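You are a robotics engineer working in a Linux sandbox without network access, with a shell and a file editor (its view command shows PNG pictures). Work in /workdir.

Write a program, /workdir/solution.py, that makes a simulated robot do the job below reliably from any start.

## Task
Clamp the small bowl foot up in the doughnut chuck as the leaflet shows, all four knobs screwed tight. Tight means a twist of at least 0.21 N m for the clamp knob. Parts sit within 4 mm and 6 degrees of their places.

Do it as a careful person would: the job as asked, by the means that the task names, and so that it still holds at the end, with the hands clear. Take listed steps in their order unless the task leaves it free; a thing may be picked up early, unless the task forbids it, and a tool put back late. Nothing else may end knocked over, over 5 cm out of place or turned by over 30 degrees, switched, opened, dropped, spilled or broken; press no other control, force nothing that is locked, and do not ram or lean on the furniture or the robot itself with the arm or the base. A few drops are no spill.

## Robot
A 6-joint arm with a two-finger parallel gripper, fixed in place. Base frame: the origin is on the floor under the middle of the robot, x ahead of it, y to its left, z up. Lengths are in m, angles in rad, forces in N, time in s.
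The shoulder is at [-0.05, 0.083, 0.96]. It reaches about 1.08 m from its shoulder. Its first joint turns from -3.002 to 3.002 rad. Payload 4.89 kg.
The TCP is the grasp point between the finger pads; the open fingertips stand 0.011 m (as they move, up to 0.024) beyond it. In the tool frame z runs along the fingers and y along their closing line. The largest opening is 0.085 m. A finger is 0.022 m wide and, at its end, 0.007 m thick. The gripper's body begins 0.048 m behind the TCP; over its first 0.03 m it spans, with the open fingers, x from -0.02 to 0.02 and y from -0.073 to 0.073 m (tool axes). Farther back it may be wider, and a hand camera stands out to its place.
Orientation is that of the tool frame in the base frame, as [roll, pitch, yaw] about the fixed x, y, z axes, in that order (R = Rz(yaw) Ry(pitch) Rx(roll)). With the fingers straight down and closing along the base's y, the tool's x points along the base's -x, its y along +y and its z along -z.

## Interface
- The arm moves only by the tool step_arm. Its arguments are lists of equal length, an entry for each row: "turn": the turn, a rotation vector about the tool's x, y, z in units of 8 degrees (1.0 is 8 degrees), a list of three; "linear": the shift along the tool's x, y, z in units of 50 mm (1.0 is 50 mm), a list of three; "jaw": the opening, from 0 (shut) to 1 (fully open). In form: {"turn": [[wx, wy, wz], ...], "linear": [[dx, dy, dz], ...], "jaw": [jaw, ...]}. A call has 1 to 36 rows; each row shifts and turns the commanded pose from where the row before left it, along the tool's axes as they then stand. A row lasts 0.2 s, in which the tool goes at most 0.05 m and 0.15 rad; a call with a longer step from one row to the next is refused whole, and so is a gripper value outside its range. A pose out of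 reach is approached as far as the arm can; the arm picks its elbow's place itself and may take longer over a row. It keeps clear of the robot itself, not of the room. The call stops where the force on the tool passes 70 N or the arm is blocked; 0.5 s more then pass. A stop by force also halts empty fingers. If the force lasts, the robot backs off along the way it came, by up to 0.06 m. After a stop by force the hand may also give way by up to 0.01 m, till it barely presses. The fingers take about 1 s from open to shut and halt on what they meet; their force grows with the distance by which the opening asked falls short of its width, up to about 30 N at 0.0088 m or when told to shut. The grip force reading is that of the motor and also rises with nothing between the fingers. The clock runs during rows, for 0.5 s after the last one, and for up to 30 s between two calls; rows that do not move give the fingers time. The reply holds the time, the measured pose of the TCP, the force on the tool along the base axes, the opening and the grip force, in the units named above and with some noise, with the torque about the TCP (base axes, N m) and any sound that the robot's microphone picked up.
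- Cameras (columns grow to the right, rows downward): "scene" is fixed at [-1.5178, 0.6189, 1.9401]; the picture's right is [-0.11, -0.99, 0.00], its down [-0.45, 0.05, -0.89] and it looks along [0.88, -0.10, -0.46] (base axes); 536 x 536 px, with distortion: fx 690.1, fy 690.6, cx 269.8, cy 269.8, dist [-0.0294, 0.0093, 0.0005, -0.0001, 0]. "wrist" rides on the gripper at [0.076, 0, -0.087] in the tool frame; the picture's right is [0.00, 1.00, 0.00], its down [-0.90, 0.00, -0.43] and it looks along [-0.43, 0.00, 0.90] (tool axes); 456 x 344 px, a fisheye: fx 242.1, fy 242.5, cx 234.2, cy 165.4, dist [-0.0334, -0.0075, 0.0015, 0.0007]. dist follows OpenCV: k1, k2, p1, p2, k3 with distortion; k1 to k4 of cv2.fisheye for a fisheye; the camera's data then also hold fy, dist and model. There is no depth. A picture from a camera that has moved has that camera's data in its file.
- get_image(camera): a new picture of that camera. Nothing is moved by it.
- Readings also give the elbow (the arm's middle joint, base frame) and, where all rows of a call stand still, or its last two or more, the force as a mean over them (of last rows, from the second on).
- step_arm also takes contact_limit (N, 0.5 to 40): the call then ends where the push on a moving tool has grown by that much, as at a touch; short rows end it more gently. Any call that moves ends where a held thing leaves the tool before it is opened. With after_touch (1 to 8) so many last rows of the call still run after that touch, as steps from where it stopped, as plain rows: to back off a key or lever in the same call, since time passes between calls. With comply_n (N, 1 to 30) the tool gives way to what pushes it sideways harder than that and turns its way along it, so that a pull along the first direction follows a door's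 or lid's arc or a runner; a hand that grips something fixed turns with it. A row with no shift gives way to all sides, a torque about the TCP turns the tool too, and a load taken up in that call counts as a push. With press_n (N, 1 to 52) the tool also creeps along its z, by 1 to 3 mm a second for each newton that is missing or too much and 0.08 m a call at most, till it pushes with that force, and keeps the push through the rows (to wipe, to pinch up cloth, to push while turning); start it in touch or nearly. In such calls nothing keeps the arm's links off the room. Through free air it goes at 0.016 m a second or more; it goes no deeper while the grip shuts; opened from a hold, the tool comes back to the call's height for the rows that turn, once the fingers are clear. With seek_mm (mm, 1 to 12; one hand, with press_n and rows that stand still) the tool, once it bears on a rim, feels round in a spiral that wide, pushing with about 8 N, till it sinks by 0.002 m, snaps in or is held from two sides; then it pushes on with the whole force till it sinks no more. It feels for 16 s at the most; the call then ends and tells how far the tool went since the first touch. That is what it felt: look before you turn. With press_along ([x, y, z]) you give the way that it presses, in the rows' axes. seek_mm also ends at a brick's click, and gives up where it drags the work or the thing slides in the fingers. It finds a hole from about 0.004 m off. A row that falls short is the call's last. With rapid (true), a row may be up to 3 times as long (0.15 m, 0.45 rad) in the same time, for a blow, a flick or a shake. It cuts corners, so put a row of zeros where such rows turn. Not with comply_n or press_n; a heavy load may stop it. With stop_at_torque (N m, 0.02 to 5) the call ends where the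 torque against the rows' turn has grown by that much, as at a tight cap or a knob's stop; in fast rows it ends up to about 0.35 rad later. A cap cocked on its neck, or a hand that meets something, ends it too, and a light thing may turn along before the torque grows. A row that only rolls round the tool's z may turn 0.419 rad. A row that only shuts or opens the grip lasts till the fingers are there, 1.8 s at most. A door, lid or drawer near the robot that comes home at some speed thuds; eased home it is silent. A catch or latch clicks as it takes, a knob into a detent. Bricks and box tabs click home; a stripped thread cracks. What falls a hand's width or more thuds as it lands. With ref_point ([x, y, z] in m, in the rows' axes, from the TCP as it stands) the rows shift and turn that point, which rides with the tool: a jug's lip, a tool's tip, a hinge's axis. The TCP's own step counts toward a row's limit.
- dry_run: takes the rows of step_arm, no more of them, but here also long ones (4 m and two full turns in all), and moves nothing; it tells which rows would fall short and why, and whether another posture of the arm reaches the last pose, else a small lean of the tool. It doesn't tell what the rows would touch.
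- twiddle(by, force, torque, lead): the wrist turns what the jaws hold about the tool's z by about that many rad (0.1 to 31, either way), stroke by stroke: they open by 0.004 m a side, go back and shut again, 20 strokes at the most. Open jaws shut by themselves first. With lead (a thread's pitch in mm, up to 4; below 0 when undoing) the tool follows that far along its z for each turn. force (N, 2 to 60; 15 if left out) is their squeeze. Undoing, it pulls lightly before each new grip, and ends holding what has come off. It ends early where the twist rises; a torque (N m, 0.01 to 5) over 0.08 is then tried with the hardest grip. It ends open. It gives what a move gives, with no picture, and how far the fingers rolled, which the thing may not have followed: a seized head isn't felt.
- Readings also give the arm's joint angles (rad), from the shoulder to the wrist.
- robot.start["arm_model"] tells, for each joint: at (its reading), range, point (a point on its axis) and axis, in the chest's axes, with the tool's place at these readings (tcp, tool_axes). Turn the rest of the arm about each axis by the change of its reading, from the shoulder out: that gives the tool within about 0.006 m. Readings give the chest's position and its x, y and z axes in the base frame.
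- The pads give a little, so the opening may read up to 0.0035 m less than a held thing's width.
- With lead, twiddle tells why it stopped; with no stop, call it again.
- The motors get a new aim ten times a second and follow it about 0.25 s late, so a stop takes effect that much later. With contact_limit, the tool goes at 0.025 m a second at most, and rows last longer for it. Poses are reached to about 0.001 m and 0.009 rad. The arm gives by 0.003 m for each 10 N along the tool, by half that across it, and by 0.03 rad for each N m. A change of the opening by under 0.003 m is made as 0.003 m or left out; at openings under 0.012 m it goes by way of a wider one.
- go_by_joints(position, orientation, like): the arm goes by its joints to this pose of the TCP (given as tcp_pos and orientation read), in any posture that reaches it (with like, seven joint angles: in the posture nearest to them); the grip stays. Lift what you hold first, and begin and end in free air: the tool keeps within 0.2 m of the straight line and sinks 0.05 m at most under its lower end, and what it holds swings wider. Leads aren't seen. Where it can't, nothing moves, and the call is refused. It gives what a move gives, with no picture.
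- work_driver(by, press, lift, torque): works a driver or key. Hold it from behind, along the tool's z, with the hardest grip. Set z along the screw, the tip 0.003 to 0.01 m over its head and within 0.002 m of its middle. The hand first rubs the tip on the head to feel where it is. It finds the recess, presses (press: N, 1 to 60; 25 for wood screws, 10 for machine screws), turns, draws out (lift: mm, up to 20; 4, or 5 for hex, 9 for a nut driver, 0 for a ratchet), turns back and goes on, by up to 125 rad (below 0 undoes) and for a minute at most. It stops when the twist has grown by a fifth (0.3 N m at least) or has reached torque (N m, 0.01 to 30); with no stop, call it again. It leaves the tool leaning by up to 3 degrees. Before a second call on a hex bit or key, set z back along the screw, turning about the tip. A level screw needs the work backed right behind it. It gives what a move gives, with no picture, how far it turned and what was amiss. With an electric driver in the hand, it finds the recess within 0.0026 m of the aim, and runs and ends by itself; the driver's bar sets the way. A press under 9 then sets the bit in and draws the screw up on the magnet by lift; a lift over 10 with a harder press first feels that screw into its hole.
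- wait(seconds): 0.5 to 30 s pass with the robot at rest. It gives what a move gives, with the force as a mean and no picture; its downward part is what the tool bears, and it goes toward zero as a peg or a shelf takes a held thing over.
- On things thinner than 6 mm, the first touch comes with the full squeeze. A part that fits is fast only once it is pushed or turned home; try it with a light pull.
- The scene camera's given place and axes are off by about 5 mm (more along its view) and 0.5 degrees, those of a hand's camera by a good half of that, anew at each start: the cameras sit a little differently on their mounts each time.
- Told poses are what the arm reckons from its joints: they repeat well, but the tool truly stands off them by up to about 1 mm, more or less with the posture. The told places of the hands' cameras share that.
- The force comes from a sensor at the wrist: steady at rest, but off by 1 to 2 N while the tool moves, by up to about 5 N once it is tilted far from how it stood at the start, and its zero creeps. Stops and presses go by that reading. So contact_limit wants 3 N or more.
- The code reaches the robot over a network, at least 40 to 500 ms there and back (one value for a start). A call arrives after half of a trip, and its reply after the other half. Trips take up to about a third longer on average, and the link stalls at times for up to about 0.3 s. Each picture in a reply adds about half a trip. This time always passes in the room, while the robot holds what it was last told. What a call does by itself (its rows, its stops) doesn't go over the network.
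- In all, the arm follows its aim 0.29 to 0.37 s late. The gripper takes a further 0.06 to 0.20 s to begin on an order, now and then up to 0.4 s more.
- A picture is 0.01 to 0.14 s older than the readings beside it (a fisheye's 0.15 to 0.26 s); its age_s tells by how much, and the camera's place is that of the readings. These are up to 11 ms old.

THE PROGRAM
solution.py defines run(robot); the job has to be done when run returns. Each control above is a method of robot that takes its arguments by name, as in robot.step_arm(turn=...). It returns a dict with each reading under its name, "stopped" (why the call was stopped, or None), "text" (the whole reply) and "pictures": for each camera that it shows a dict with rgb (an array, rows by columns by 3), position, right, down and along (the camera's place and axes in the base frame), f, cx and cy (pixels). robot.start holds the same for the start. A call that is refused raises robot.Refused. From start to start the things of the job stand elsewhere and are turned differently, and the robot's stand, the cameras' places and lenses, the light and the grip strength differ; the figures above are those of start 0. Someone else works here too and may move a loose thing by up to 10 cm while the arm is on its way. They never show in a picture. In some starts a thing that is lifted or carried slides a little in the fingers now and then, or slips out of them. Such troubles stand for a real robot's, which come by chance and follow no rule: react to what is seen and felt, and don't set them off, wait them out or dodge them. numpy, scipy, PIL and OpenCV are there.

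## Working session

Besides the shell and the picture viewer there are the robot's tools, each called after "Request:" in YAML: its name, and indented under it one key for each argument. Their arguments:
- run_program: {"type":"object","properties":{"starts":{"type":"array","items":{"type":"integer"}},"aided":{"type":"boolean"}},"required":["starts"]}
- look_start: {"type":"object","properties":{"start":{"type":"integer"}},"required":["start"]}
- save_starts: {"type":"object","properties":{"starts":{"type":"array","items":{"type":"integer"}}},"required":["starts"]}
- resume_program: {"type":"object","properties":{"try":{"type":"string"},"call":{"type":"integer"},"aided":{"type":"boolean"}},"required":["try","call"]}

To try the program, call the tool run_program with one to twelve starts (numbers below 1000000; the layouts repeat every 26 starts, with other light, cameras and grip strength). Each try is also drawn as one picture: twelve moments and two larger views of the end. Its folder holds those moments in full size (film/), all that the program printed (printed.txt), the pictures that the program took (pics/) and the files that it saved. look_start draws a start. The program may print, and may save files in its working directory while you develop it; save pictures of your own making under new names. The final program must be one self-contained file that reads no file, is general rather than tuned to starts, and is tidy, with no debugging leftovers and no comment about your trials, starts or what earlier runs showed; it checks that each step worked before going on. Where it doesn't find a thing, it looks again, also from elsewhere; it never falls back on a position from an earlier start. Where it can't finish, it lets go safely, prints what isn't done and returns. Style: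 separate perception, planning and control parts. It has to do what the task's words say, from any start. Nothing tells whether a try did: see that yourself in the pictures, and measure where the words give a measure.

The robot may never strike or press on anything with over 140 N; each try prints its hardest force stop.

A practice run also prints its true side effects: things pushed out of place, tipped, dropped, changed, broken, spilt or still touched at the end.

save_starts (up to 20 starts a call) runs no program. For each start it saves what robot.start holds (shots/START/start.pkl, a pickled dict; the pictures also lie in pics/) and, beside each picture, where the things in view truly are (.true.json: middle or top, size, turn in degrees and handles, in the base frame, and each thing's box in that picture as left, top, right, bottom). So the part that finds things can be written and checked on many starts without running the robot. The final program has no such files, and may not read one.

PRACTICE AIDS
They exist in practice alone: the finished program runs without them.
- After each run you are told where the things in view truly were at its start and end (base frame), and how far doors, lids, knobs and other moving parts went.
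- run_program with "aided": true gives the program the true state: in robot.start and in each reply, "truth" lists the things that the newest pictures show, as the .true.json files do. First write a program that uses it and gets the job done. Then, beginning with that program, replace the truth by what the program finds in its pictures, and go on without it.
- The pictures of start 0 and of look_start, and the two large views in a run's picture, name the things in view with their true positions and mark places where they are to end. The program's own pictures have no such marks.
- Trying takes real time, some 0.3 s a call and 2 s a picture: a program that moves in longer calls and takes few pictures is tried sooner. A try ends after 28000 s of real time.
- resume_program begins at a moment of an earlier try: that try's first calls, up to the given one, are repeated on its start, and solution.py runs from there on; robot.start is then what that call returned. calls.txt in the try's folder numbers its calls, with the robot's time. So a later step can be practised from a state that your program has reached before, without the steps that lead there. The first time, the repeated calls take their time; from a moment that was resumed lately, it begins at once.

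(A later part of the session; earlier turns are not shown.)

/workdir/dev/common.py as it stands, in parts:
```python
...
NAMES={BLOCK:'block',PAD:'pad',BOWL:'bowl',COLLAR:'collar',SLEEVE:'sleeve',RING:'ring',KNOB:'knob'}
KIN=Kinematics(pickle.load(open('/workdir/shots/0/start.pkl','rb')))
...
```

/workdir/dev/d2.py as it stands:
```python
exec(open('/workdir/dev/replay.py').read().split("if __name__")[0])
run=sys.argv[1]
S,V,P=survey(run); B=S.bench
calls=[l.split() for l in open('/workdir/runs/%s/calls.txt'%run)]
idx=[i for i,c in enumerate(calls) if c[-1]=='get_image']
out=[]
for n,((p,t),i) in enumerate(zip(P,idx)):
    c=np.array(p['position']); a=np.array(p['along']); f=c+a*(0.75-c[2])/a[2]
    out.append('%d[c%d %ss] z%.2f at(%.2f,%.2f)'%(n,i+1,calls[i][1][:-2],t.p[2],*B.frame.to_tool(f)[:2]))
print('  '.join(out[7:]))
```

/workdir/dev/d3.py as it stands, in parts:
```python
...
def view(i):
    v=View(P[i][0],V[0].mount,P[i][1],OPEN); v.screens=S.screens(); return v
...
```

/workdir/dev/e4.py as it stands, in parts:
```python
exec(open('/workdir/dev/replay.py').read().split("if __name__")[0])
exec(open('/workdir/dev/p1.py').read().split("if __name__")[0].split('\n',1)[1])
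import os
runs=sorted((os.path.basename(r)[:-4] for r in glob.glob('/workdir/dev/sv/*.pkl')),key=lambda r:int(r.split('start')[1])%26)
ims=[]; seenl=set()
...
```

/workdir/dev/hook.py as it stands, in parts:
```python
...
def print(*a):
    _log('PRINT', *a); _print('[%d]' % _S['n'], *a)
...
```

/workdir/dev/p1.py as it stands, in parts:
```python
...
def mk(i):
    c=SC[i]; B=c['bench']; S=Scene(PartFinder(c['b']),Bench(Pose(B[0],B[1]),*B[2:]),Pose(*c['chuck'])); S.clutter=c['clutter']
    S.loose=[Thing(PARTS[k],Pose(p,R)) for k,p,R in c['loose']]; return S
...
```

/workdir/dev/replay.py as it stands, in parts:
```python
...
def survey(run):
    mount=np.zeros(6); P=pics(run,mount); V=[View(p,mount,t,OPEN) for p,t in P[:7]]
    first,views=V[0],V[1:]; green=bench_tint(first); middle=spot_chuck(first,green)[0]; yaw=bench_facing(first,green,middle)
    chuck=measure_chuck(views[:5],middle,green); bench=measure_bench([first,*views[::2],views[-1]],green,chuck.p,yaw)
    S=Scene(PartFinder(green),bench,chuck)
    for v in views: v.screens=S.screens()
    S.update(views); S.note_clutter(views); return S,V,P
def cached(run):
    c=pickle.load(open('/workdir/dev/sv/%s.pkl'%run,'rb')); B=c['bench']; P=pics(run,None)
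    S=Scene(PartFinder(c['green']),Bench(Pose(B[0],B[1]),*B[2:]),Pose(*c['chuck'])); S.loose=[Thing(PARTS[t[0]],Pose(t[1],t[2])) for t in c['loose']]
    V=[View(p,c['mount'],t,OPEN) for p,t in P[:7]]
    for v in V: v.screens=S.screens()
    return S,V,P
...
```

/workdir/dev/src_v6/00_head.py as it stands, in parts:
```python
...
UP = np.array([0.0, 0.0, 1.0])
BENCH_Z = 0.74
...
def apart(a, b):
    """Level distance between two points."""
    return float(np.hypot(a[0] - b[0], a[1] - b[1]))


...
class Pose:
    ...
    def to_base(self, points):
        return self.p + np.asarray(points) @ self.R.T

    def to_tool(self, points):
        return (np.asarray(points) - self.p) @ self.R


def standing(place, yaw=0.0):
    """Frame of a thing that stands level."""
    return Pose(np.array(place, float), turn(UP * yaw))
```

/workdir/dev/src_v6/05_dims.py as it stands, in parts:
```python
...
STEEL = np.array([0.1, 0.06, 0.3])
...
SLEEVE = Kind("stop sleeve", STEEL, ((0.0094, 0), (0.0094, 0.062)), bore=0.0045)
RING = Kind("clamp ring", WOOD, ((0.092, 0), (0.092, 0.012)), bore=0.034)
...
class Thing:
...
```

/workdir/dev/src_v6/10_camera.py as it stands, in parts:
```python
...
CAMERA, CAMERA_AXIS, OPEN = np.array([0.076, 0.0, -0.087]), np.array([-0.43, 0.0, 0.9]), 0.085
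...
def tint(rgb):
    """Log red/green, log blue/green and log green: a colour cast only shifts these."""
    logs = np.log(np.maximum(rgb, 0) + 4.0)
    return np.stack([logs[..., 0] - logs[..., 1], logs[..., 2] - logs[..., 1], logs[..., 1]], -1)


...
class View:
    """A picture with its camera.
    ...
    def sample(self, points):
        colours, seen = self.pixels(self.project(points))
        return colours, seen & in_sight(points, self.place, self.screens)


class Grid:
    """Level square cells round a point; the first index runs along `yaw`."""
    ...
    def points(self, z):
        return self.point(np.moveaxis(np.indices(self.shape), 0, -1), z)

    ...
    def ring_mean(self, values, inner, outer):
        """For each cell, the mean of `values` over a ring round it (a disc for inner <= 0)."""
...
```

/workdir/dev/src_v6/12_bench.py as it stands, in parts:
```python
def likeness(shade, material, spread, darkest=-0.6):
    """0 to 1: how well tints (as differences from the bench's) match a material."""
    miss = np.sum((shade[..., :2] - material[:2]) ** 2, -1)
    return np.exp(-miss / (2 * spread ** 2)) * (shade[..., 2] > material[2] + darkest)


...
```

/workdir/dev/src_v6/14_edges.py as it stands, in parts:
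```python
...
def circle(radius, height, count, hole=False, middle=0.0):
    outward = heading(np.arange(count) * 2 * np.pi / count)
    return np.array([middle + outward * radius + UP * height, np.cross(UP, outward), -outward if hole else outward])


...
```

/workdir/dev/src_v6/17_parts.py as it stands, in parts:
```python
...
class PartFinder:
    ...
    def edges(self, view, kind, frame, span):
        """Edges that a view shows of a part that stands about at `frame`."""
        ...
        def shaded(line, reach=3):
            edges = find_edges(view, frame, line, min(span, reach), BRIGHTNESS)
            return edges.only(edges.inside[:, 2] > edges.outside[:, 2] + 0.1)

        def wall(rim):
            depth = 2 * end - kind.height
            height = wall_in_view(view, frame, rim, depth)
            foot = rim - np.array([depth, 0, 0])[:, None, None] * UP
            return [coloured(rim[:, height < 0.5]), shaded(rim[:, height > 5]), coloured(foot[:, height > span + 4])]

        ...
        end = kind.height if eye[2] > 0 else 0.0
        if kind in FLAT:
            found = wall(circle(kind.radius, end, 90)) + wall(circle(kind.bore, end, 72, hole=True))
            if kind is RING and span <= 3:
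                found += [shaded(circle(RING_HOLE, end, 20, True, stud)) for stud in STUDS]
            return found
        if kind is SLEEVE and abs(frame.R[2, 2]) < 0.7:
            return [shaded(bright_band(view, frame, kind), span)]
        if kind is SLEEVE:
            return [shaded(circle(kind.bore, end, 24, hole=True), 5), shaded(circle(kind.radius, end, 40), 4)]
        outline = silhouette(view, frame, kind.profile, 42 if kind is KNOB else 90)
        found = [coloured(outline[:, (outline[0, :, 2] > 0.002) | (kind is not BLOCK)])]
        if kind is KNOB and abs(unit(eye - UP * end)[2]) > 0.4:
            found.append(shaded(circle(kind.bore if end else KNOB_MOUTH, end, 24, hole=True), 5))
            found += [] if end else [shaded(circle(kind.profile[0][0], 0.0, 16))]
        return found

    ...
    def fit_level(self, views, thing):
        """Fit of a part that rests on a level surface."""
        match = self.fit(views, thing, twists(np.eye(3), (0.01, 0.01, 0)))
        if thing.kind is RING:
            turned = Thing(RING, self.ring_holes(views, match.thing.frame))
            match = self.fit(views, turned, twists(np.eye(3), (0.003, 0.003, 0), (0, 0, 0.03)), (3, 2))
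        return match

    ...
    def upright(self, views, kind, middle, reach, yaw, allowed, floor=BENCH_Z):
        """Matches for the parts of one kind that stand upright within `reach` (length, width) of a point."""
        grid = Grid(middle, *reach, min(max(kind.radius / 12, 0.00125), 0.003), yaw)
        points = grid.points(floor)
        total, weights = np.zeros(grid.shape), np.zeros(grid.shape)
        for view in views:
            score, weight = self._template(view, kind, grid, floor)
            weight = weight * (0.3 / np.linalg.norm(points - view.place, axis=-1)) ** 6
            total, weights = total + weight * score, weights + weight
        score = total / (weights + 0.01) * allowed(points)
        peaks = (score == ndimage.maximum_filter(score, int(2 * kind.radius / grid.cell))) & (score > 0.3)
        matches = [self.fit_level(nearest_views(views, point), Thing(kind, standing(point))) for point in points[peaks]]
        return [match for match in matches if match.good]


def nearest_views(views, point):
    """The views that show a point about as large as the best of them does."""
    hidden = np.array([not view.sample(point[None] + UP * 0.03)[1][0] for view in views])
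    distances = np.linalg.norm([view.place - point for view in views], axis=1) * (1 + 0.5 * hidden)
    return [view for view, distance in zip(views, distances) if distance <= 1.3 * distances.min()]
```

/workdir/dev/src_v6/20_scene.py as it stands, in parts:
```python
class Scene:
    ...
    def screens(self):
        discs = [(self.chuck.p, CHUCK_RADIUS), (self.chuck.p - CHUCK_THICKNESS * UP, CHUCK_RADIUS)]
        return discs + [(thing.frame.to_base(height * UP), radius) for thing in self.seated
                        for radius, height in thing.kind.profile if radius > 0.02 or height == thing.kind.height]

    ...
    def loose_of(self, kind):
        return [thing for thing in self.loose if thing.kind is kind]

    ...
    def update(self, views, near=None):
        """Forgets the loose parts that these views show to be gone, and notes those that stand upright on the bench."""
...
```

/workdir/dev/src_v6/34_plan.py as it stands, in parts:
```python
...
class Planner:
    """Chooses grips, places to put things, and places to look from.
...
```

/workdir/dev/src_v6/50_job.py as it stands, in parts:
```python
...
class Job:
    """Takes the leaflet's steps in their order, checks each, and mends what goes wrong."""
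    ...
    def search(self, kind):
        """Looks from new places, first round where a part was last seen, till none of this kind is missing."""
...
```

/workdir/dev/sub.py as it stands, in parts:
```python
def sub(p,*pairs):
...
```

View /workdir/view/e4.png

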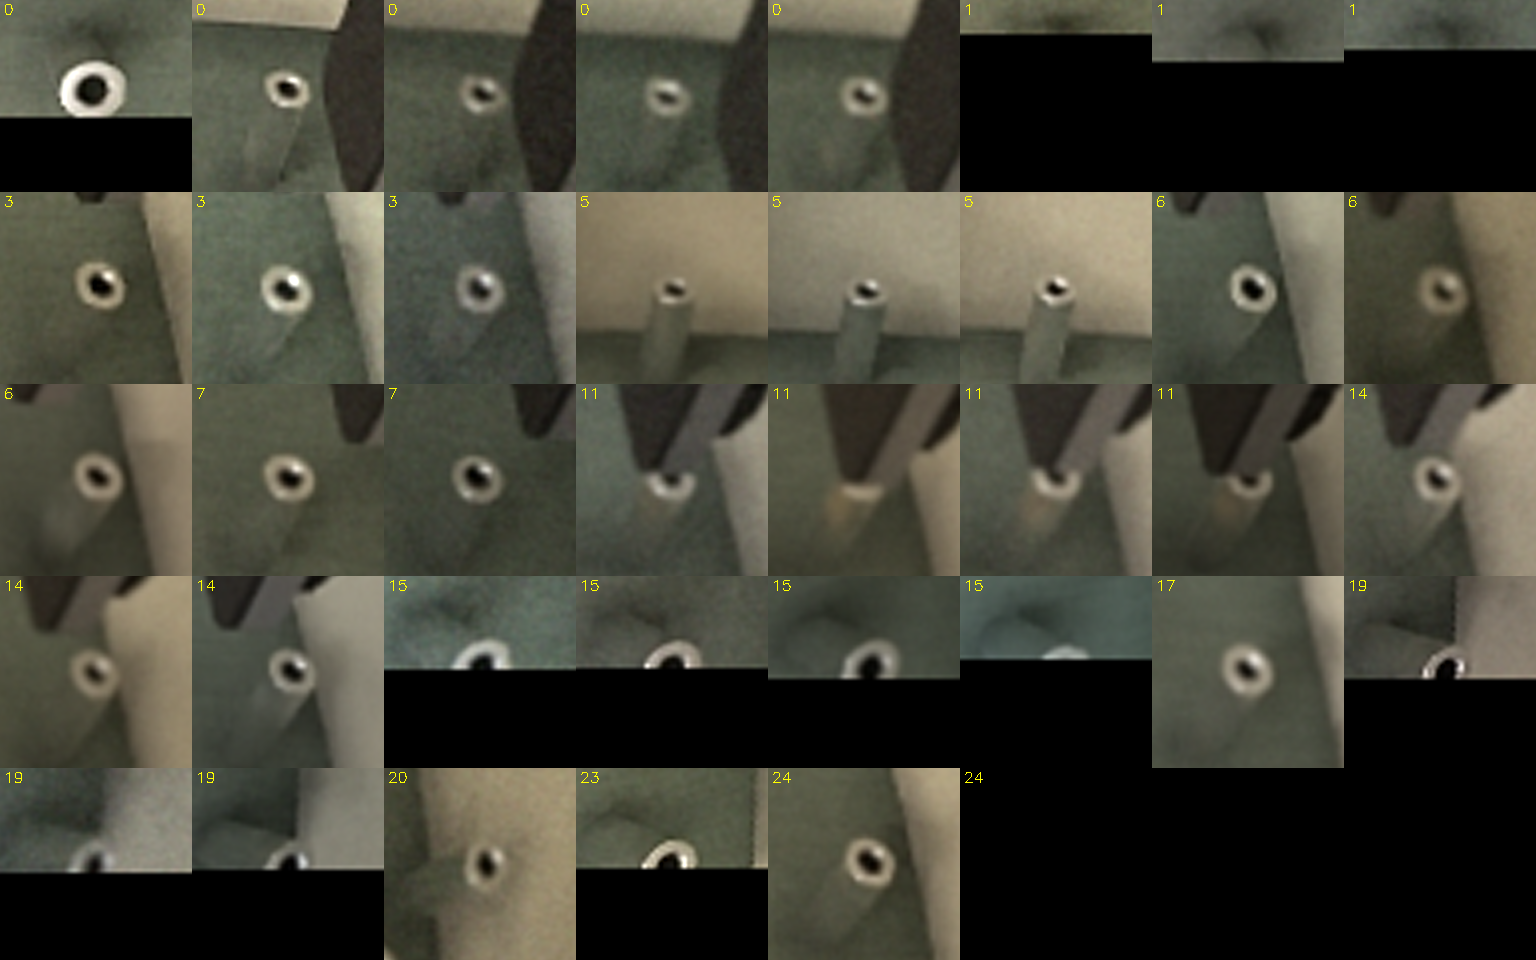

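```bash
cd /workdir && export OMP_NUM_THREADS=1 OPENBLAS_NUM_THREADS=1 && cat > dev/e5.py <<'E'
exec(open('/workdir/dev/replay.py').read().split("if __name__")[0])
run='039_start5220'
S,V,P=survey(run); B=S.bench; mount=V[1].mount
j=Job.__new__(Job); j.scene=S; j.planner=Planner(KIN,S); j.camera=V[-1]; j.last_seen=None; j.load=None
n=[7]
def look_from(pose):
    p,t=P[n[0]]; v=View(p,mount,t,OPEN); v.screens=S.screens()
    print('pic',n[0],'off %.3f'%np.linalg.norm(pose.p-t.p),[np.round(B.frame.to_tool(q.middle),3).tolist() for q in S.loose_of(SLEEVE)][3:]); n[0]+=1; return v
j.look_from=look_from
j.search(SLEEVE)
for q in S.loose_of(SLEEVE): print(np.round(B.frame.to_tool(q.middle),3),np.degrees(q.tilt))
print([np.round(B.frame.to_tool(q.middle),3) for q in S.loose_of(RING)])
E
time python3 dev/e5.py | cut -c1-150; python3 dev/d2.py 039_start5220
```

```text
pic 7 off 0.020 []
pic 8 off 0.000 []
pic 9 off 0.000 []
pic 10 off 0.001 []
pic 11 off 0.002 []
pic 12 off 0.085 []
pic 13 off 0.152 []
pic 14 off 0.302 []
pic 15 off 0.353 []
pic 16 off 0.439 []
pic 17 off 0.399 []
pic 18 off 0.423 []
pic 19 off 0.392 []
pic 20 off 0.392 []
pic 21 off 0.392 []
pic 22 off 0.428 []
pic 23 off 0.418 []
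pic 24 off 0.421 []
pic 25 off 0.252 []
pic 26 off 0.392 []
pic 27 off 0.392 []
pic 28 off 0.392 []
pic 29 off 0.392 []
pic 30 off 0.392 []
pic 31 off 0.382 []
pic 32 off 0.392 []
pic 33 off 0.392 []
pic 34 off 0.393 []
pic 35 off 0.147 []
pic 36 off 0.127 []
pic 37 off 0.252 []
pic 38 off 0.393 []
pic 39 off 0.393 []
pic 40 off 0.393 []
[-0.065 -0.33   0.031] 0.0
[-0.061 -0.246  0.031] 0.0
[ 0.049 -0.265  0.031] 0.0
[array([0.035, 0.224, 0.006])]
7[c16 38s] z1.04 at(0.13,-0.01)  8[c18 46s] z0.85 at(0.18,0.27)  9[c20 50s] z0.85 at(0.18,0.27)  10[c22 59s] z0.87 at(0.01,0.05)  11[c24 67s] z0.85 at(0.17,-0.18)  12[c26 73s] z0.87 at(-0.06,0.00)  13[c28 79s] z0.87 at(-0.06,-0.00)  14[c30 85s] z0.87 at(0.00,-0.06)  15[c32 91s] z0.92 at(0.05,-0.06)  16[c35 102s] z0.85 at(0.03,0.22)  17[c37 111s] z0.85 at(0.03,0.22)  18[c39 117s] z0.86 at(0.03,0.22)  19[c41 127s] z0.87 at(0.09,-0.01)  20[c43 130s] z0.87 at(0.09,-0.01)  21[c45 133s] z0.87 at(0.09,-0.01)  22[c47 142s] z0.85 at(0.03,0.21)  23[c49 148s] z0.86 at(0.03,0.21)  24[c52 158s] z0.85 at(0.03,0.21)  25[c54 169s] z0.85 at(0.17,-0.22)  26[c56 179s] z0.87 at(0.09,-0.01)  27[c58 183s] z0.87 at(0.09,-0.01)  28[c60 186s] z0.87 at(0.09,-0.01)  29[c62 189s] z0.87 at(0.09,-0.01)  30[c64 191s] z0.87 at(0.09,-0.01)  31[c66 194s] z0.87 at(0.09,-0.01)  32[c68 197s] z0.87 at(0.09,-0.01)  33[c70 200s] z0.87 at(0.09,-0.01)  34[c72 209s] z0.86 at(0.03,0.21)  35[c74 215s] z0.86 at(0.03,0.21)  36[c77 225s] z0.85 at(0.03,0.21)  37[c79 236s] z0.85 at(0.17,-0.22)  38[c81 245s] z0.87 at(0.09,-0.01)  39[c83 250s] z0.87 at(0.09,-0.01)  40[c85 253s] z0.87 at(0.09,-0.01)  41[c87 255s] z0.87 at(0.09,-0.01)  42[c89 258s] z0.87 at(0.09,-0.01)  43[c91 261s] z0.87 at(0.09,-0.01)  44[c93 264s] z0.87 at(0.09,-0.01)  45[c96 276s] z0.84 at(-0.11,-0.01)  46[c102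 288s] z0.84 at(-0.09,-0.01)  47[c110 312s] z0.95 at(-0.11,0.29)  48[c113 327s] z0.85 at(0.02,0.23)  49[c116 341s] z0.86 at(0.03,0.23)  50[c119 351s] z0.85 at(0.02,0.22)  51[c121 361s] z0.95 at(-0.05,0.21)  52[c123 366s] z0.95 at(-0.01,0.13)  53[c125 377s] z0.95 at(0.05,0.43)  54[c127 385s] z0.85 at(-0.09,0.61)  55[c130 395s] z0.86 at(-0.08,0.61)  56[c133 409s] z0.85 at(-0.09,0.61)  57[c135 419s] z0.84 at(-0.12,0.68)  58[c138 429s] z0.86 at(-0.12,0.68)  59[c141 443s] z0.85 at(-0.12,0.68)  60[c143 453s] z0.94 at(-0.02,0.09)  61[c145 462s] z0.92 at(-0.01,0.08)  62[c147 471s] z0.87 at(-0.03,0.07)  63[c149 478s] z0.87 at(-0.04,0.05)  64[c152 489s] z0.85 at(-0.06,0.20)  65[c154 496s] z0.85 at(-0.06,0.20)  66[c157 507s] z0.86 at(-0.06,0.20)  67[c160 521s] z0.85 at(0.16,-0.22)  68[c162 528s] z0.99 at(0.24,0.24)  69[c165 540s] z0.85 at(0.03,0.24)  70[c168 549s] z0.85 at(0.03,0.24)  71[c170 557s] z0.86 at(0.03,0.24)  72[c172 565s] z0.85 at(0.19,0.27)  73[c174 572s] z0.94 at(-0.19,0.63)  74[c177 585s] z0.85 at(-0.09,0.62)  75[c179 593s] z0.86 at(-0.09,0.62)  76[c181 600s] z0.85 at(-0.09,0.62)  77[c184 616s] z0.85 at(-0.12,0.68)  78[c186 622s] z0.86 at(-0.12,0.68)  79[c189 633s] z0.85 at(-0.12,0.68)  80[c192 645s] z0.87 at(-0.04,-0.04)  81[c194 653s] z0.94 at(0.09,-0.03)  82[c196 661s] z0.94 at(0.18,0.59)  83[c198 670s] z0.92 at(0.05,-0.06)  84[c200 675s] z0.95 at(-0.17,-0.25)  85[c203 685s] z0.86 at(0.08,-0.14)  86[c209 697s] z0.86 at(0.08,-0.14)  87[c211 701s] z0.95 at(0.06,0.00)  88[c218 724s] z0.84 at(0.10,0.52)  89[c224 737s] z0.84 at(0.10,0.52)  90[c226 743s] z0.92 at(0.05,0.06)  91[c233 759s] z0.93 at(0.05,0.06)  92[c236 765s] z0.88 at(-0.06,-0.14)  93[c242 777s] z0.88 at(-0.06,-0.14)  94[c244 781s] z0.97 at(0.07,0.00)  95[c249 796s] z0.97 at(0.07,0.00)  96[c252 805s] z0.84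 at(-0.07,0.54)  97[c258 817s] z0.84 at(-0.07,0.54)  98[c260 824s] z0.92 at(0.05,0.03)  99[c273 852s] z0.86 at(-0.04,-0.25)  100[c279 865s] z0.86 at(-0.04,-0.25)  101[c281 870s] z0.98 at(0.01,0.04)  102[c287 896s] z0.86 at(0.07,-0.26)  103[c293 908s] z0.86 at(0.07,-0.27)  104[c295 912s] z0.98 at(0.12,-0.09)  105[c302 939s] z0.86 at(-0.05,-0.34)  106[c308 952s] z0.86 at(-0.03,-0.35)  107[c310 958s] z0.98 at(0.07,-0.02)  108[c316 983s] z0.85 at(-0.03,-0.41)  109[c322 996s] z0.86 at(-0.03,-0.45)  110[c324 1002s] z0.97 at(0.00,-0.13)  111[c331 1048s] z0.99 at(0.03,0.23)  112[c333 1069s] z0.99 at(0.03,0.23)  113[c335 1091s] z0.99 at(0.03,0.23)  114[c337 1114s] z0.99 at(0.03,0.23)  115[c339 1137s] z0.99 at(0.03,0.23)  116[c341 1155s] z0.99 at(0.03,0.23)  117[c343 1176s] z0.99 at(0.03,0.23)  118[c345 1203s] z0.99 at(0.03,0.23)  119[c347 1223s] z0.99 at(0.03,0.23)  120[c349 1249s] z0.99 at(0.03,0.23)  121[c351 1271s] z0.99 at(0.03,0.23)
real	0m52.193s
user	0m50.944s
sys	0m1.542s
```

```bash
cd /workdir && export OMP_NUM_THREADS=1 OPENBLAS_NUM_THREADS=1 && cat dev/sub.py dev/build.py && cat > dev/e6.py <<'E'
exec(open('/workdir/dev/replay.py').read().split("if __name__")[0])
exec(open('/workdir/dev/p1.py').read().split("if __name__")[0].split('\n',1)[1])
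import os
runs=sorted((os.path.basename(r)[:-4] for r in glob.glob('/workdir/dev/sv/*.pkl')),key=lambda r:int(r.split('start')[1])%26)
for run in runs:
    S,V,P=cached(run); lay=int(run.split('start')[1])%26; B=S.bench; F=S.finder
    for t in mk(lay).loose_of(SLEEVE):
        if all(apart(t.middle,q.middle)>0.012 for q in S.loose_of(t.kind)):
            top=t.frame.to_base(UP*t.kind.height); out=[]
            for i,v in enumerate(V[1:]):
                if v.sample(top[None])[1][0] and np.linalg.norm(v.place-top)<0.5:
                    g=Grid(top,0.03,0.03,0.00125); col,seen=v.sample(g.points(top[2])); T=tint(col)
                    mean=lambda val,a,b:g.ring_mean(val*seen,a,b)/(g.ring_mean(seen,a,b)+0.02)
                    rim,hole,ar=(mean(T[...,2],*r) for r in ((0.0055, 0.0085), (0, 0.003), (0.0115, 0.015)))
                    steel=mean(likeness(T-F.bench,STEEL,0.12,darkest=-9),0.0055,0.0085)
                    near=np.linalg.norm(g.points(top[2])-top,axis=-1)<0.005
                    k=np.unravel_index(((rim-hole)*near).argmax(),rim.shape)
                    m=F.fit_level([v],Thing(SLEEVE,standing(g.points(BENCH_Z)[k])))
                    e=F.edges(v,SLEEVE,m.thing.frame,2)
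                    out.append('v%d d%.2f r-h %.2f r-a %.2f r-b %.2f st %.2f seen %.2f hits %d (%d/%d %d/%d)'%(i,np.linalg.norm(v.place-top),rim[k]-hole[k],rim[k]-ar[k],rim[k]-F.bench[2],steel[k],g.ring_mean(seen,0,0.015)[k],m.hits,len(e[0].points),e[0].sought,len(e[1].points),e[1].sought))
            if out: print(lay,' | '.join(out))
E
python3 dev/e6.py
```

```text
def sub(p,*pairs):
    s=open(p).read()
    for a,b in zip(pairs[::2],pairs[1::2]):
        if isinstance(a,tuple):
            i=s.index(a[0]); j=s.index(a[1],i) if a[1] else len(s); s=s[:i]+b+s[j:]
        else:
            assert s.count(a)==1,(p,a,s.count(a)); s=s.replace(a,b)
    open(p,'w').write(s)
import glob,sys
def source(extra=()):
    return ''.join(open(f).read() for f in sorted(glob.glob('/workdir/src/*.py'))+list(extra))
if __name__=='__main__':
    open('/workdir/solution.py','w').write(source(sys.argv[1:]))
0 v0 d0.29 r-h 1.85 r-a 0.78 r-b 0.15 st 0.90 seen 0.72 hits 39 (15/15 24/24) | v1 d0.39 r-h 1.97 r-a 0.57 r-b 0.08 st 0.94 seen 0.64 hits 19 (8/8 9/20)
0 v0 d0.39 r-h 1.55 r-a 0.56 r-b -0.05 st 0.92 seen 0.77 hits 16 (15/15 1/24) | v2 d0.44 r-h 0.96 r-a 0.15 r-b -0.06 st 0.89 seen 1.00 hits 12 (9/24 16/40)
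0 v0 d0.39 r-h 0.90 r-a 0.44 r-b -0.31 st 0.91 seen 0.72 hits 15 (15/15 1/23) | v2 d0.44 r-h 0.35 r-a 0.15 r-b -0.28 st 0.90 seen 1.00 hits 9 (3/24 16/40)
0 v0 d0.40 r-h 0.58 r-a 0.46 r-b 0.03 st 0.92 seen 0.98 hits 37 (23/24 24/33) | v2 d0.45 r-h 0.19 r-a 0.07 r-b -0.06 st 0.90 seen 0.97 hits 14 (9/24 10/38)
0 v0 d0.40 r-h 4.26 r-a -0.03 r-b -0.45 st 0.83 seen 0.43 hits 0 (0/0 0/0) | v2 d0.45 r-h 0.27 r-a 0.10 r-b -0.24 st 0.90 seen 1.00 hits 14 (4/24 15/40)
1 v1 d0.41 r-h 0.87 r-a 0.22 r-b -0.12 st 0.92 seen 1.00 hits 27 (17/24 14/40)
1 v1 d0.41 r-h 1.07 r-a 0.20 r-b 0.07 st 0.91 seen 1.00 hits 24 (19/24 12/40)
1 v1 d0.41 r-h 0.64 r-a 0.17 r-b -0.09 st 0.92 seen 1.00 hits 29 (15/24 15/40)
3 v0 d0.35 r-h 2.07 r-a 0.57 r-b -0.26 st 0.91 seen 1.00 hits 55 (24/24 30/37) | v2 d0.42 r-h 1.25 r-a 0.11 r-b -0.16 st 0.91 seen 1.00 hits 9 (12/24 10/40)
3 v0 d0.35 r-h 1.35 r-a 0.62 r-b 0.01 st 0.93 seen 1.00 hits 64 (24/24 38/40) | v1 d0.46 r-h 0.44 r-a 0.15 r-b -0.08 st 0.93 seen 0.83 hits 2 (2/2 0/4) | v2 d0.42 r-h 0.87 r-a 0.10 r-b -0.12 st 0.91 seen 1.00 hits 6 (4/24 8/40)
3 v0 d0.36 r-h 0.94 r-a 0.52 r-b -0.09 st 0.90 seen 1.00 hits 51 (24/24 33/37) | v2 d0.43 r-h 0.48 r-a 0.07 r-b -0.13 st 0.89 seen 1.00 hits 6 (5/24 8/40)
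5 v0 d0.43 r-h 0.79 r-a 0.13 r-b -0.00 st 0.93 seen 1.00 hits 22 (22/24 5/40)
5 v0 d0.43 r-h 0.96 r-a 0.18 r-b -0.18 st 0.93 seen 1.00 hits 21 (22/24 5/40)
5 v0 d0.43 r-h 1.23 r-a 0.19 r-b -0.07 st 0.92 seen 1.00 hits 12 (23/24 5/40)
6 v0 d0.36 r-h 1.81 r-a 0.65 r-b -0.16 st 0.92 seen 1.00 hits 51 (24/24 24/35) | v2 d0.43 r-h 0.95 r-a 0.08 r-b -0.18 st 0.92 seen 1.00 hits 14 (7/24 4/40)
6 v0 d0.37 r-h 0.61 r-a 0.54 r-b -0.20 st 0.87 seen 0.99 hits 43 (24/24 30/34) | v2 d0.44 r-h 0.23 r-a 0.00 r-b -0.24 st 0.87 seen 1.00 hits 6 (6/24 6/40)
6 v0 d0.36 r-h 1.18 r-a 0.61 r-b -0.14 st 0.91 seen 1.00 hits 47 (24/24 28/37) | v2 d0.43 r-h 0.46 r-a 0.03 r-b -0.15 st 0.89 seen 1.00 hits 7 (15/24 2/40)
7 v0 d0.35 r-h 1.43 r-a 0.52 r-b 0.01 st 0.92 seen 1.00 hits 55 (24/24 32/36) | v2 d0.41 r-h 0.86 r-a 0.30 r-b 0.08 st 0.94 seen 1.00 hits 28 (12/24 20/40)
7 v0 d0.35 r-h 1.49 r-a 0.46 r-b -0.21 st 0.89 seen 0.96 hits 45 (22/22 25/33) | v2 d0.41 r-h 0.86 r-a 0.24 r-b -0.16 st 0.90 seen 1.00 hits 18 (12/24 17/40)
11 v2 d0.44 r-h 0.30 r-a -0.01 r-b -0.24 st 0.87 seen 1.00 hits 8 (1/24 8/40)
11 v2 d0.44 r-h 0.25 r-a 0.01 r-b -0.19 st 0.88 seen 1.00 hits 5 (0/24 4/40)
11 v2 d0.44 r-h 0.26 r-a 0.02 r-b -0.23 st 0.88 seen 1.00 hits 5 (3/24 6/40)
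11 v2 d0.44 r-h 0.55 r-a 0.03 r-b -0.15 st 0.90 seen 1.00 hits 6 (4/24 2/40)
14 v2 d0.44 r-h 0.30 r-a 0.04 r-b -0.06 st 0.91 seen 1.00 hits 4 (4/24 7/40)
14 v2 d0.44 r-h 0.21 r-a 0.00 r-b -0.25 st 0.91 seen 1.00 hits 9 (3/24 15/40)
14 v2 d0.44 r-h 0.66 r-a 0.09 r-b -0.12 st 0.92 seen 1.00 hits 15 (6/24 7/40)
17 v0 d0.35 r-h 1.05 r-a 0.54 r-b 0.02 st 0.92 seen 1.00 hits 58 (24/24 40/40) | v1 d0.46 r-h 0.29 r-a 0.12 r-b -0.03 st 0.91 seen 0.68 hits 2 (2/2 0/0) | v2 d0.41 r-h 0.43 r-a 0.01 r-b -0.00 st 0.92 seen 1.00 hits 16 (13/24 7/40)
20 v0 d0.35 r-h 1.29 r-a 0.20 r-b -0.26 st 0.89 seen 1.00 hits 36 (24/24 15/40)
24 v0 d0.35 r-h 1.61 r-a 0.62 r-b -0.12 st 0.94 seen 1.00 hits 54 (24/24 24/40) | v2 d0.42 r-h 0.70 r-a 0.12 r-b -0.01 st 0.92 seen 1.00 hits 6 (5/24 13/40)
```

```bash
cd /workdir && export OMP_NUM_THREADS=1 OPENBLAS_NUM_THREADS=1 && python3 - <<'E'
exec(open('dev/sub.py').read())
sub('src/17_parts.py',
'''        if kind is SLEEVE:
            return [shaded(circle(kind.bore, end, 24, hole=True), 5), shaded(circle(kind.radius, end, 40), 4)]
''','''        if kind is SLEEVE:
            # Against a wall its rim does not show.
            rim = circle(kind.radius, end, 40)
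            behind = tint(view.sample(frame.to_base(rim[0] + 0.006 * rim[2]))[0]) - self.bench
            wall_behind = likeness(behind, STEEL, 0.06, darkest=-0.65) > 0.5
            return [shaded(circle(kind.bore, end, 24, hole=True), 5), shaded(rim[:, ~wall_behind], 4)]
''',
"distance <= 1.3 * distances.min()","distance <= 1.15 * distances.min()")
E
cat > dev/e7.py <<'E'
exec(open('/workdir/dev/replay.py').read().split("if __name__")[0])
exec(open('/workdir/dev/p1.py').read().split("if __name__")[0].split('\n',1)[1])
import os
runs=sorted((os.path.basename(r)[:-4] for r in glob.glob('/workdir/dev/sv/*.pkl')),key=lambda r:int(r.split('start')[1])%26)
for run in runs:
    S,V,P=cached(run); lay=int(run.split('start')[1])%26; B=S.bench; F=S.finder
    if lay in (5,20,14,6,3):
      for t in mk(lay).loose_of(SLEEVE):
        if all(apart(t.middle,q.middle)>0.012 for q in S.loose_of(t.kind)) or lay==20:
            v=V[1]; rim=circle(0.0094,0.062,12)
            b=tint(v.sample(t.frame.to_base(rim[0]+0.006*rim[2]))[0])-F.bench
            print(lay,np.round(b,2).tolist())
E
python3 dev/e7.py | cut -c1-260
```

```text
3 [[0.009999999776482582, -0.05000000074505806, -0.7200000286102295], [-0.009999999776482582, -0.019999999552965164, -0.6100000143051147], [-0.009999999776482582, -0.009999999776482582, -0.5799999833106995], [-0.009999999776482582, -0.019999999552965164, -0.58
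3 [[0.009999999776482582, -0.019999999552965164, -0.5899999737739563], [-0.019999999552965164, -0.029999999329447746, -0.4300000071525574], [-0.009999999776482582, -0.019999999552965164, -0.41999998688697815], [-0.0, -0.009999999776482582, -0.44999998807907104
3 [[0.03999999910593033, -0.03999999910593033, -0.5600000023841858], [0.05000000074505806, 0.019999999552965164, -0.550000011920929], [0.009999999776482582, -0.009999999776482582, -0.4099999964237213], [-0.0, -0.019999999552965164, -0.4099999964237213], [-0.01
5 [[0.10000000149011612, 0.0, 0.10000000149011612], [0.10000000149011612, 0.0, 0.09000000357627869], [0.10000000149011612, 0.009999999776482582, 0.029999999329447746], [0.09000000357627869, 0.009999999776482582, 0.029999999329447746], [0.09000000357627869, -0.
5 [[0.10000000149011612, -0.019999999552965164, -0.10000000149011612], [0.11999999731779099, -0.0, -0.10000000149011612], [0.07999999821186066, -0.009999999776482582, -0.14000000059604645], [0.09000000357627869, -0.009999999776482582, -0.15000000596046448], [0
5 [[0.10000000149011612, -0.009999999776482582, -0.029999999329447746], [0.07999999821186066, -0.019999999552965164, -0.029999999329447746], [0.07999999821186066, -0.0, -0.03999999910593033], [0.07999999821186066, -0.0, -0.07999999821186066], [0.07999999821186
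6 [[-0.0, -0.019999999552965164, -0.7400000095367432], [0.009999999776482582, -0.019999999552965164, -0.6499999761581421], [-0.019999999552965164, -0.029999999329447746, -0.5600000023841858], [0.009999999776482582, -0.009999999776482582, -0.5899999737739563], 
6 [[0.009999999776482582, -0.14000000059604645, -0.8299999833106995], [-0.0, -0.029999999329447746, -0.7400000095367432], [-0.009999999776482582, -0.03999999910593033, -0.5799999833106995], [0.029999999329447746, -0.05999999865889549, -0.5899999737739563], [0.
6 [[0.029999999329447746, -0.05000000074505806, -0.7400000095367432], [-0.009999999776482582, -0.07000000029802322, -0.6800000071525574], [0.0, -0.019999999552965164, -0.5899999737739563], [0.0, -0.03999999910593033, -0.5699999928474426], [0.0, -0.029999999329
14 [[0.10999999940395355, 0.0, -0.23000000417232513], [0.05999999865889549, 0.029999999329447746, -0.5], [0.05000000074505806, 0.05000000074505806, -0.5600000023841858], [-0.009999999776482582, -0.019999999552965164, -0.5899999737739563], [0.0, -0.009999999776
14 [[0.10000000149011612, 0.029999999329447746, -0.2199999988079071], [0.019999999552965164, -0.05000000074505806, -0.6299999952316284], [0.019999999552965164, 0.0, -0.5299999713897705], [-0.009999999776482582, -0.029999999329447746, -0.46000000834465027], [-0
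14 [[0.07999999821186066, -0.009999999776482582, -0.30000001192092896], [0.0, -0.03999999910593033, -0.5400000214576721], [-0.0, -0.009999999776482582, -0.4099999964237213], [0.0, -0.019999999552965164, -0.41999998688697815], [0.009999999776482582, -0.00999999
20 [[-0.0, -0.03999999910593033, -0.7300000190734863], [0.009999999776482582, -0.019999999552965164, -0.6499999761581421], [0.0, -0.029999999329447746, -0.6000000238418579], [-0.0, -0.009999999776482582, -0.6499999761581421], [0.009999999776482582, -0.02999999
20 [[0.0, -0.009999999776482582, -0.550000011920929], [-0.009999999776482582, -0.019999999552965164, -0.6000000238418579], [0.029999999329447746, 0.009999999776482582, -0.5699999928474426], [0.009999999776482582, -0.009999999776482582, -0.5400000214576721], [0
20 [[0.10999999940395355, -0.009999999776482582, -0.3100000023841858], [0.05000000074505806, -0.029999999329447746, -0.5400000214576721], [0.019999999552965164, -0.029999999329447746, -0.6399999856948853], [0.07000000029802322, -0.009999999776482582, -0.5], [0
20 [[0.0, -0.009999999776482582, -0.4300000071525574], [0.009999999776482582, -0.009999999776482582, -0.4300000071525574], [0.019999999552965164, 0.0, -0.5199999809265137], [0.0, -0.009999999776482582, -0.5], [0.009999999776482582, -0.009999999776482582, -0.54
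20 [[-0.029999999329447746, -0.07000000029802322, -0.75], [0.029999999329447746, -0.029999999329447746, -0.6700000166893005], [0.009999999776482582, -0.009999999776482582, -0.6899999976158142], [-0.029999999329447746, -0.05999999865889549, -0.800000011920929],
20 [[0.009999999776482582, -0.019999999552965164, -0.5799999833106995], [-0.03999999910593033, -0.05000000074505806, -0.5799999833106995], [0.009999999776482582, -0.029999999329447746, -0.6700000166893005], [0.009999999776482582, 0.0, -0.5899999737739563], [0.
20 [[0.12999999523162842, -0.009999999776482582, -0.47999998927116394], [0.07000000029802322, 0.0, -0.6299999952316284], [0.029999999329447746, -0.009999999776482582, -0.6899999976158142], [0.07999999821186066, -0.0, -0.5400000214576721], [0.10000000149011612,
20 [[-0.009999999776482582, -0.0, -0.4000000059604645], [-0.0, -0.009999999776482582, -0.46000000834465027], [0.0, -0.029999999329447746, -0.5299999713897705], [-0.0, -0.0, -0.5400000214576721], [0.009999999776482582, -0.0, -0.5299999713897705], [0.03999999910
```

```bash
cd /workdir && export OMP_NUM_THREADS=1 OPENBLAS_NUM_THREADS=1 && cp dev/src_v6/17_parts.py src/ && python3 - <<'E'
exec(open('dev/sub.py').read())
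sub('src/17_parts.py',
'''            return [shaded(circle(kind.bore, end, 24, hole=True), 5), shaded(circle(kind.radius, end, 40), 4)]
''','''            # The hole counts for more than the rim, which does not show against a wall.
            return [shaded(circle(kind.bore, end, 32, hole=True), 5), shaded(circle(kind.radius, end, 28), 4)]
''',
"distance <= 1.3 * distances.min()","distance <= 1.15 * distances.min()")
E
cat > dev/e8.py <<'E'
exec(open('/workdir/dev/replay.py').read().split("if __name__")[0])
exec(open('/workdir/dev/p1.py').read().split("if __name__")[0].split('\n',1)[1])
import os
runs=sorted((os.path.basename(r)[:-4] for r in glob.glob('/workdir/dev/sv/*.pkl')),key=lambda r:int(r.split('start')[1])%26)[int(sys.argv[1])::2]
for run in runs:
    S,V,P=cached(run); lay=int(run.split('start')[1])%26; B=S.bench
    S.loose=[]; S.update(V[1:]); T=mk(lay).loose
    miss=[(NAMES[t.kind],np.round(B.frame.to_tool(t.middle)[:2],2).tolist()) for t in T if all(apart(t.middle,q.middle)>0.012 for q in S.loose_of(t.kind))]
    extra=[(NAMES[q.kind],np.round(B.frame.to_tool(q.middle)[:2],2).tolist()) for q in S.loose if all(apart(t.middle,q.middle)>0.012 for t in T if t.kind is q.kind)]
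    if miss or extra: print(lay,run,'miss',miss,'EXTRA' if extra else '',extra or '',flush=True)
E
(python3 dev/e8.py 0 > /tmp/a & python3 dev/e8.py 1 > /tmp/b; wait); sort -n /tmp/a /tmp/b
```

```text
0 022_start52 miss [('sleeve', [-0.14, -0.23]), ('sleeve', [0.17, -0.31])]  
0 026_start104 miss [('sleeve', [0.17, -0.31])]  
0 036_start182 miss [('sleeve', [0.17, -0.31])]  
0 037_start2600 miss [('sleeve', [0.17, -0.31])]  
1 022_start53 miss [('sleeve', [-0.17, -0.24])]  
1 036_start183 miss [('sleeve', [-0.17, -0.24])]  
3 022_start55 miss [('sleeve', [0.08, -0.33])]  
3 036_start185 miss [('sleeve', [0.08, -0.33])]  
5 023_start57 miss [('sleeve', [0.23, -0.29])]  
5 036_start187 miss [('sleeve', [0.23, -0.28])]  
5 037_start2605 miss [('sleeve', [0.23, -0.28])]  
6 023_start58 miss [('sleeve', [0.09, -0.34])]  
6 037_start2606 miss [('sleeve', [0.09, -0.35])]  
6 039_start5206 miss [('sleeve', [0.09, -0.35])]  
11 023_start63 miss [('sleeve', [0.12, -0.34])]  
11 035_start167 miss [('sleeve', [0.12, -0.34])]  
11 037_start2611 miss [('sleeve', [0.12, -0.34])]  
11 039_start5211 miss [('sleeve', [0.12, -0.34])]  
14 024_start66 miss [('sleeve', [0.1, -0.35])]  
14 035_start170 miss [('sleeve', [0.1, -0.35])]  
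14 039_start5214 miss [('sleeve', [0.1, -0.35])]  
15 024_start67 miss [('sleeve', [-0.16, -0.31])]  
15 025_start93 miss [('sleeve', [-0.16, -0.31])]  
15 035_start171 miss [('sleeve', [-0.16, -0.31])]  
15 039_start5215 miss [('sleeve', [-0.16, -0.31])]  
19 024_start71 miss [('sleeve', [-0.17, -0.35])]  
19 035_start175 miss [('sleeve', [-0.17, -0.36])]  
19 039_start5219 miss [('sleeve', [-0.17, -0.35])]  
23 036_start179 miss [('sleeve', [-0.17, -0.33])]  
24 036_start180 miss [('sleeve', [0.08, -0.34]), ('knob', [-0.18, 0.33])]  
```

```bash
cd /workdir && export OMP_NUM_THREADS=1 OPENBLAS_NUM_THREADS=1 && python3 - <<'E'
exec(open('dev/sub.py').read())
sub('src/17_parts.py',
'''        matches = [self.fit_level(nearest_views(views, point), Thing(kind, standing(point))) for point in points[peaks]]
''','''        matches = [self.fit_level(nearest_views(views, point + UP * kind.height), Thing(kind, standing(point)))
                   for point in points[peaks]]
''',
"view.sample(point[None] + UP * 0.03)[1][0]","view.sample(point[None])[1][0]")
E
(python3 dev/e8.py 0 > /tmp/a & python3 dev/e8.py 1 > /tmp/b; wait); sort -n /tmp/a /tmp/b
```

```text
0 022_start52 miss [('sleeve', [-0.14, -0.23]), ('sleeve', [0.17, -0.31])]  
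0 026_start104 miss [('sleeve', [0.17, -0.31])]  
0 036_start182 miss [('sleeve', [0.17, -0.31])]  
0 037_start2600 miss [('sleeve', [0.17, -0.31])]  
1 022_start53 miss [('sleeve', [-0.17, -0.24])]  
1 036_start183 miss [('sleeve', [-0.17, -0.24])]  
5 023_start57 miss [('sleeve', [0.23, -0.29])]  
5 036_start187 miss [('sleeve', [0.23, -0.28])]  
5 037_start2605 miss [('sleeve', [0.23, -0.28])]  
11 023_start63 miss [('sleeve', [0.12, -0.34])]  
11 035_start167 miss [('sleeve', [0.12, -0.34])]  
11 037_start2611 miss [('sleeve', [0.12, -0.34])]  
11 039_start5211 miss [('sleeve', [0.12, -0.34])]  
14 024_start66 miss [('knob', [-0.17, 0.32]), ('sleeve', [0.1, -0.35])]  
14 035_start170 miss [('sleeve', [0.1, -0.35])]  
14 039_start5214 miss [('sleeve', [0.1, -0.35])]  
15 024_start67 miss [('sleeve', [-0.16, -0.31])]  
15 025_start93 miss [('sleeve', [-0.16, -0.31])]  
15 035_start171 miss [('sleeve', [-0.16, -0.31])]  
15 039_start5215 miss [('sleeve', [-0.16, -0.31])]  
19 024_start71 miss [('sleeve', [-0.17, -0.35])]  
19 035_start175 miss [('sleeve', [-0.17, -0.36])]  
19 039_start5219 miss [('sleeve', [-0.17, -0.35])]  
23 036_start179 miss [('sleeve', [-0.17, -0.33])]  
24 036_start180 miss [('knob', [-0.18, 0.33])]  
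```

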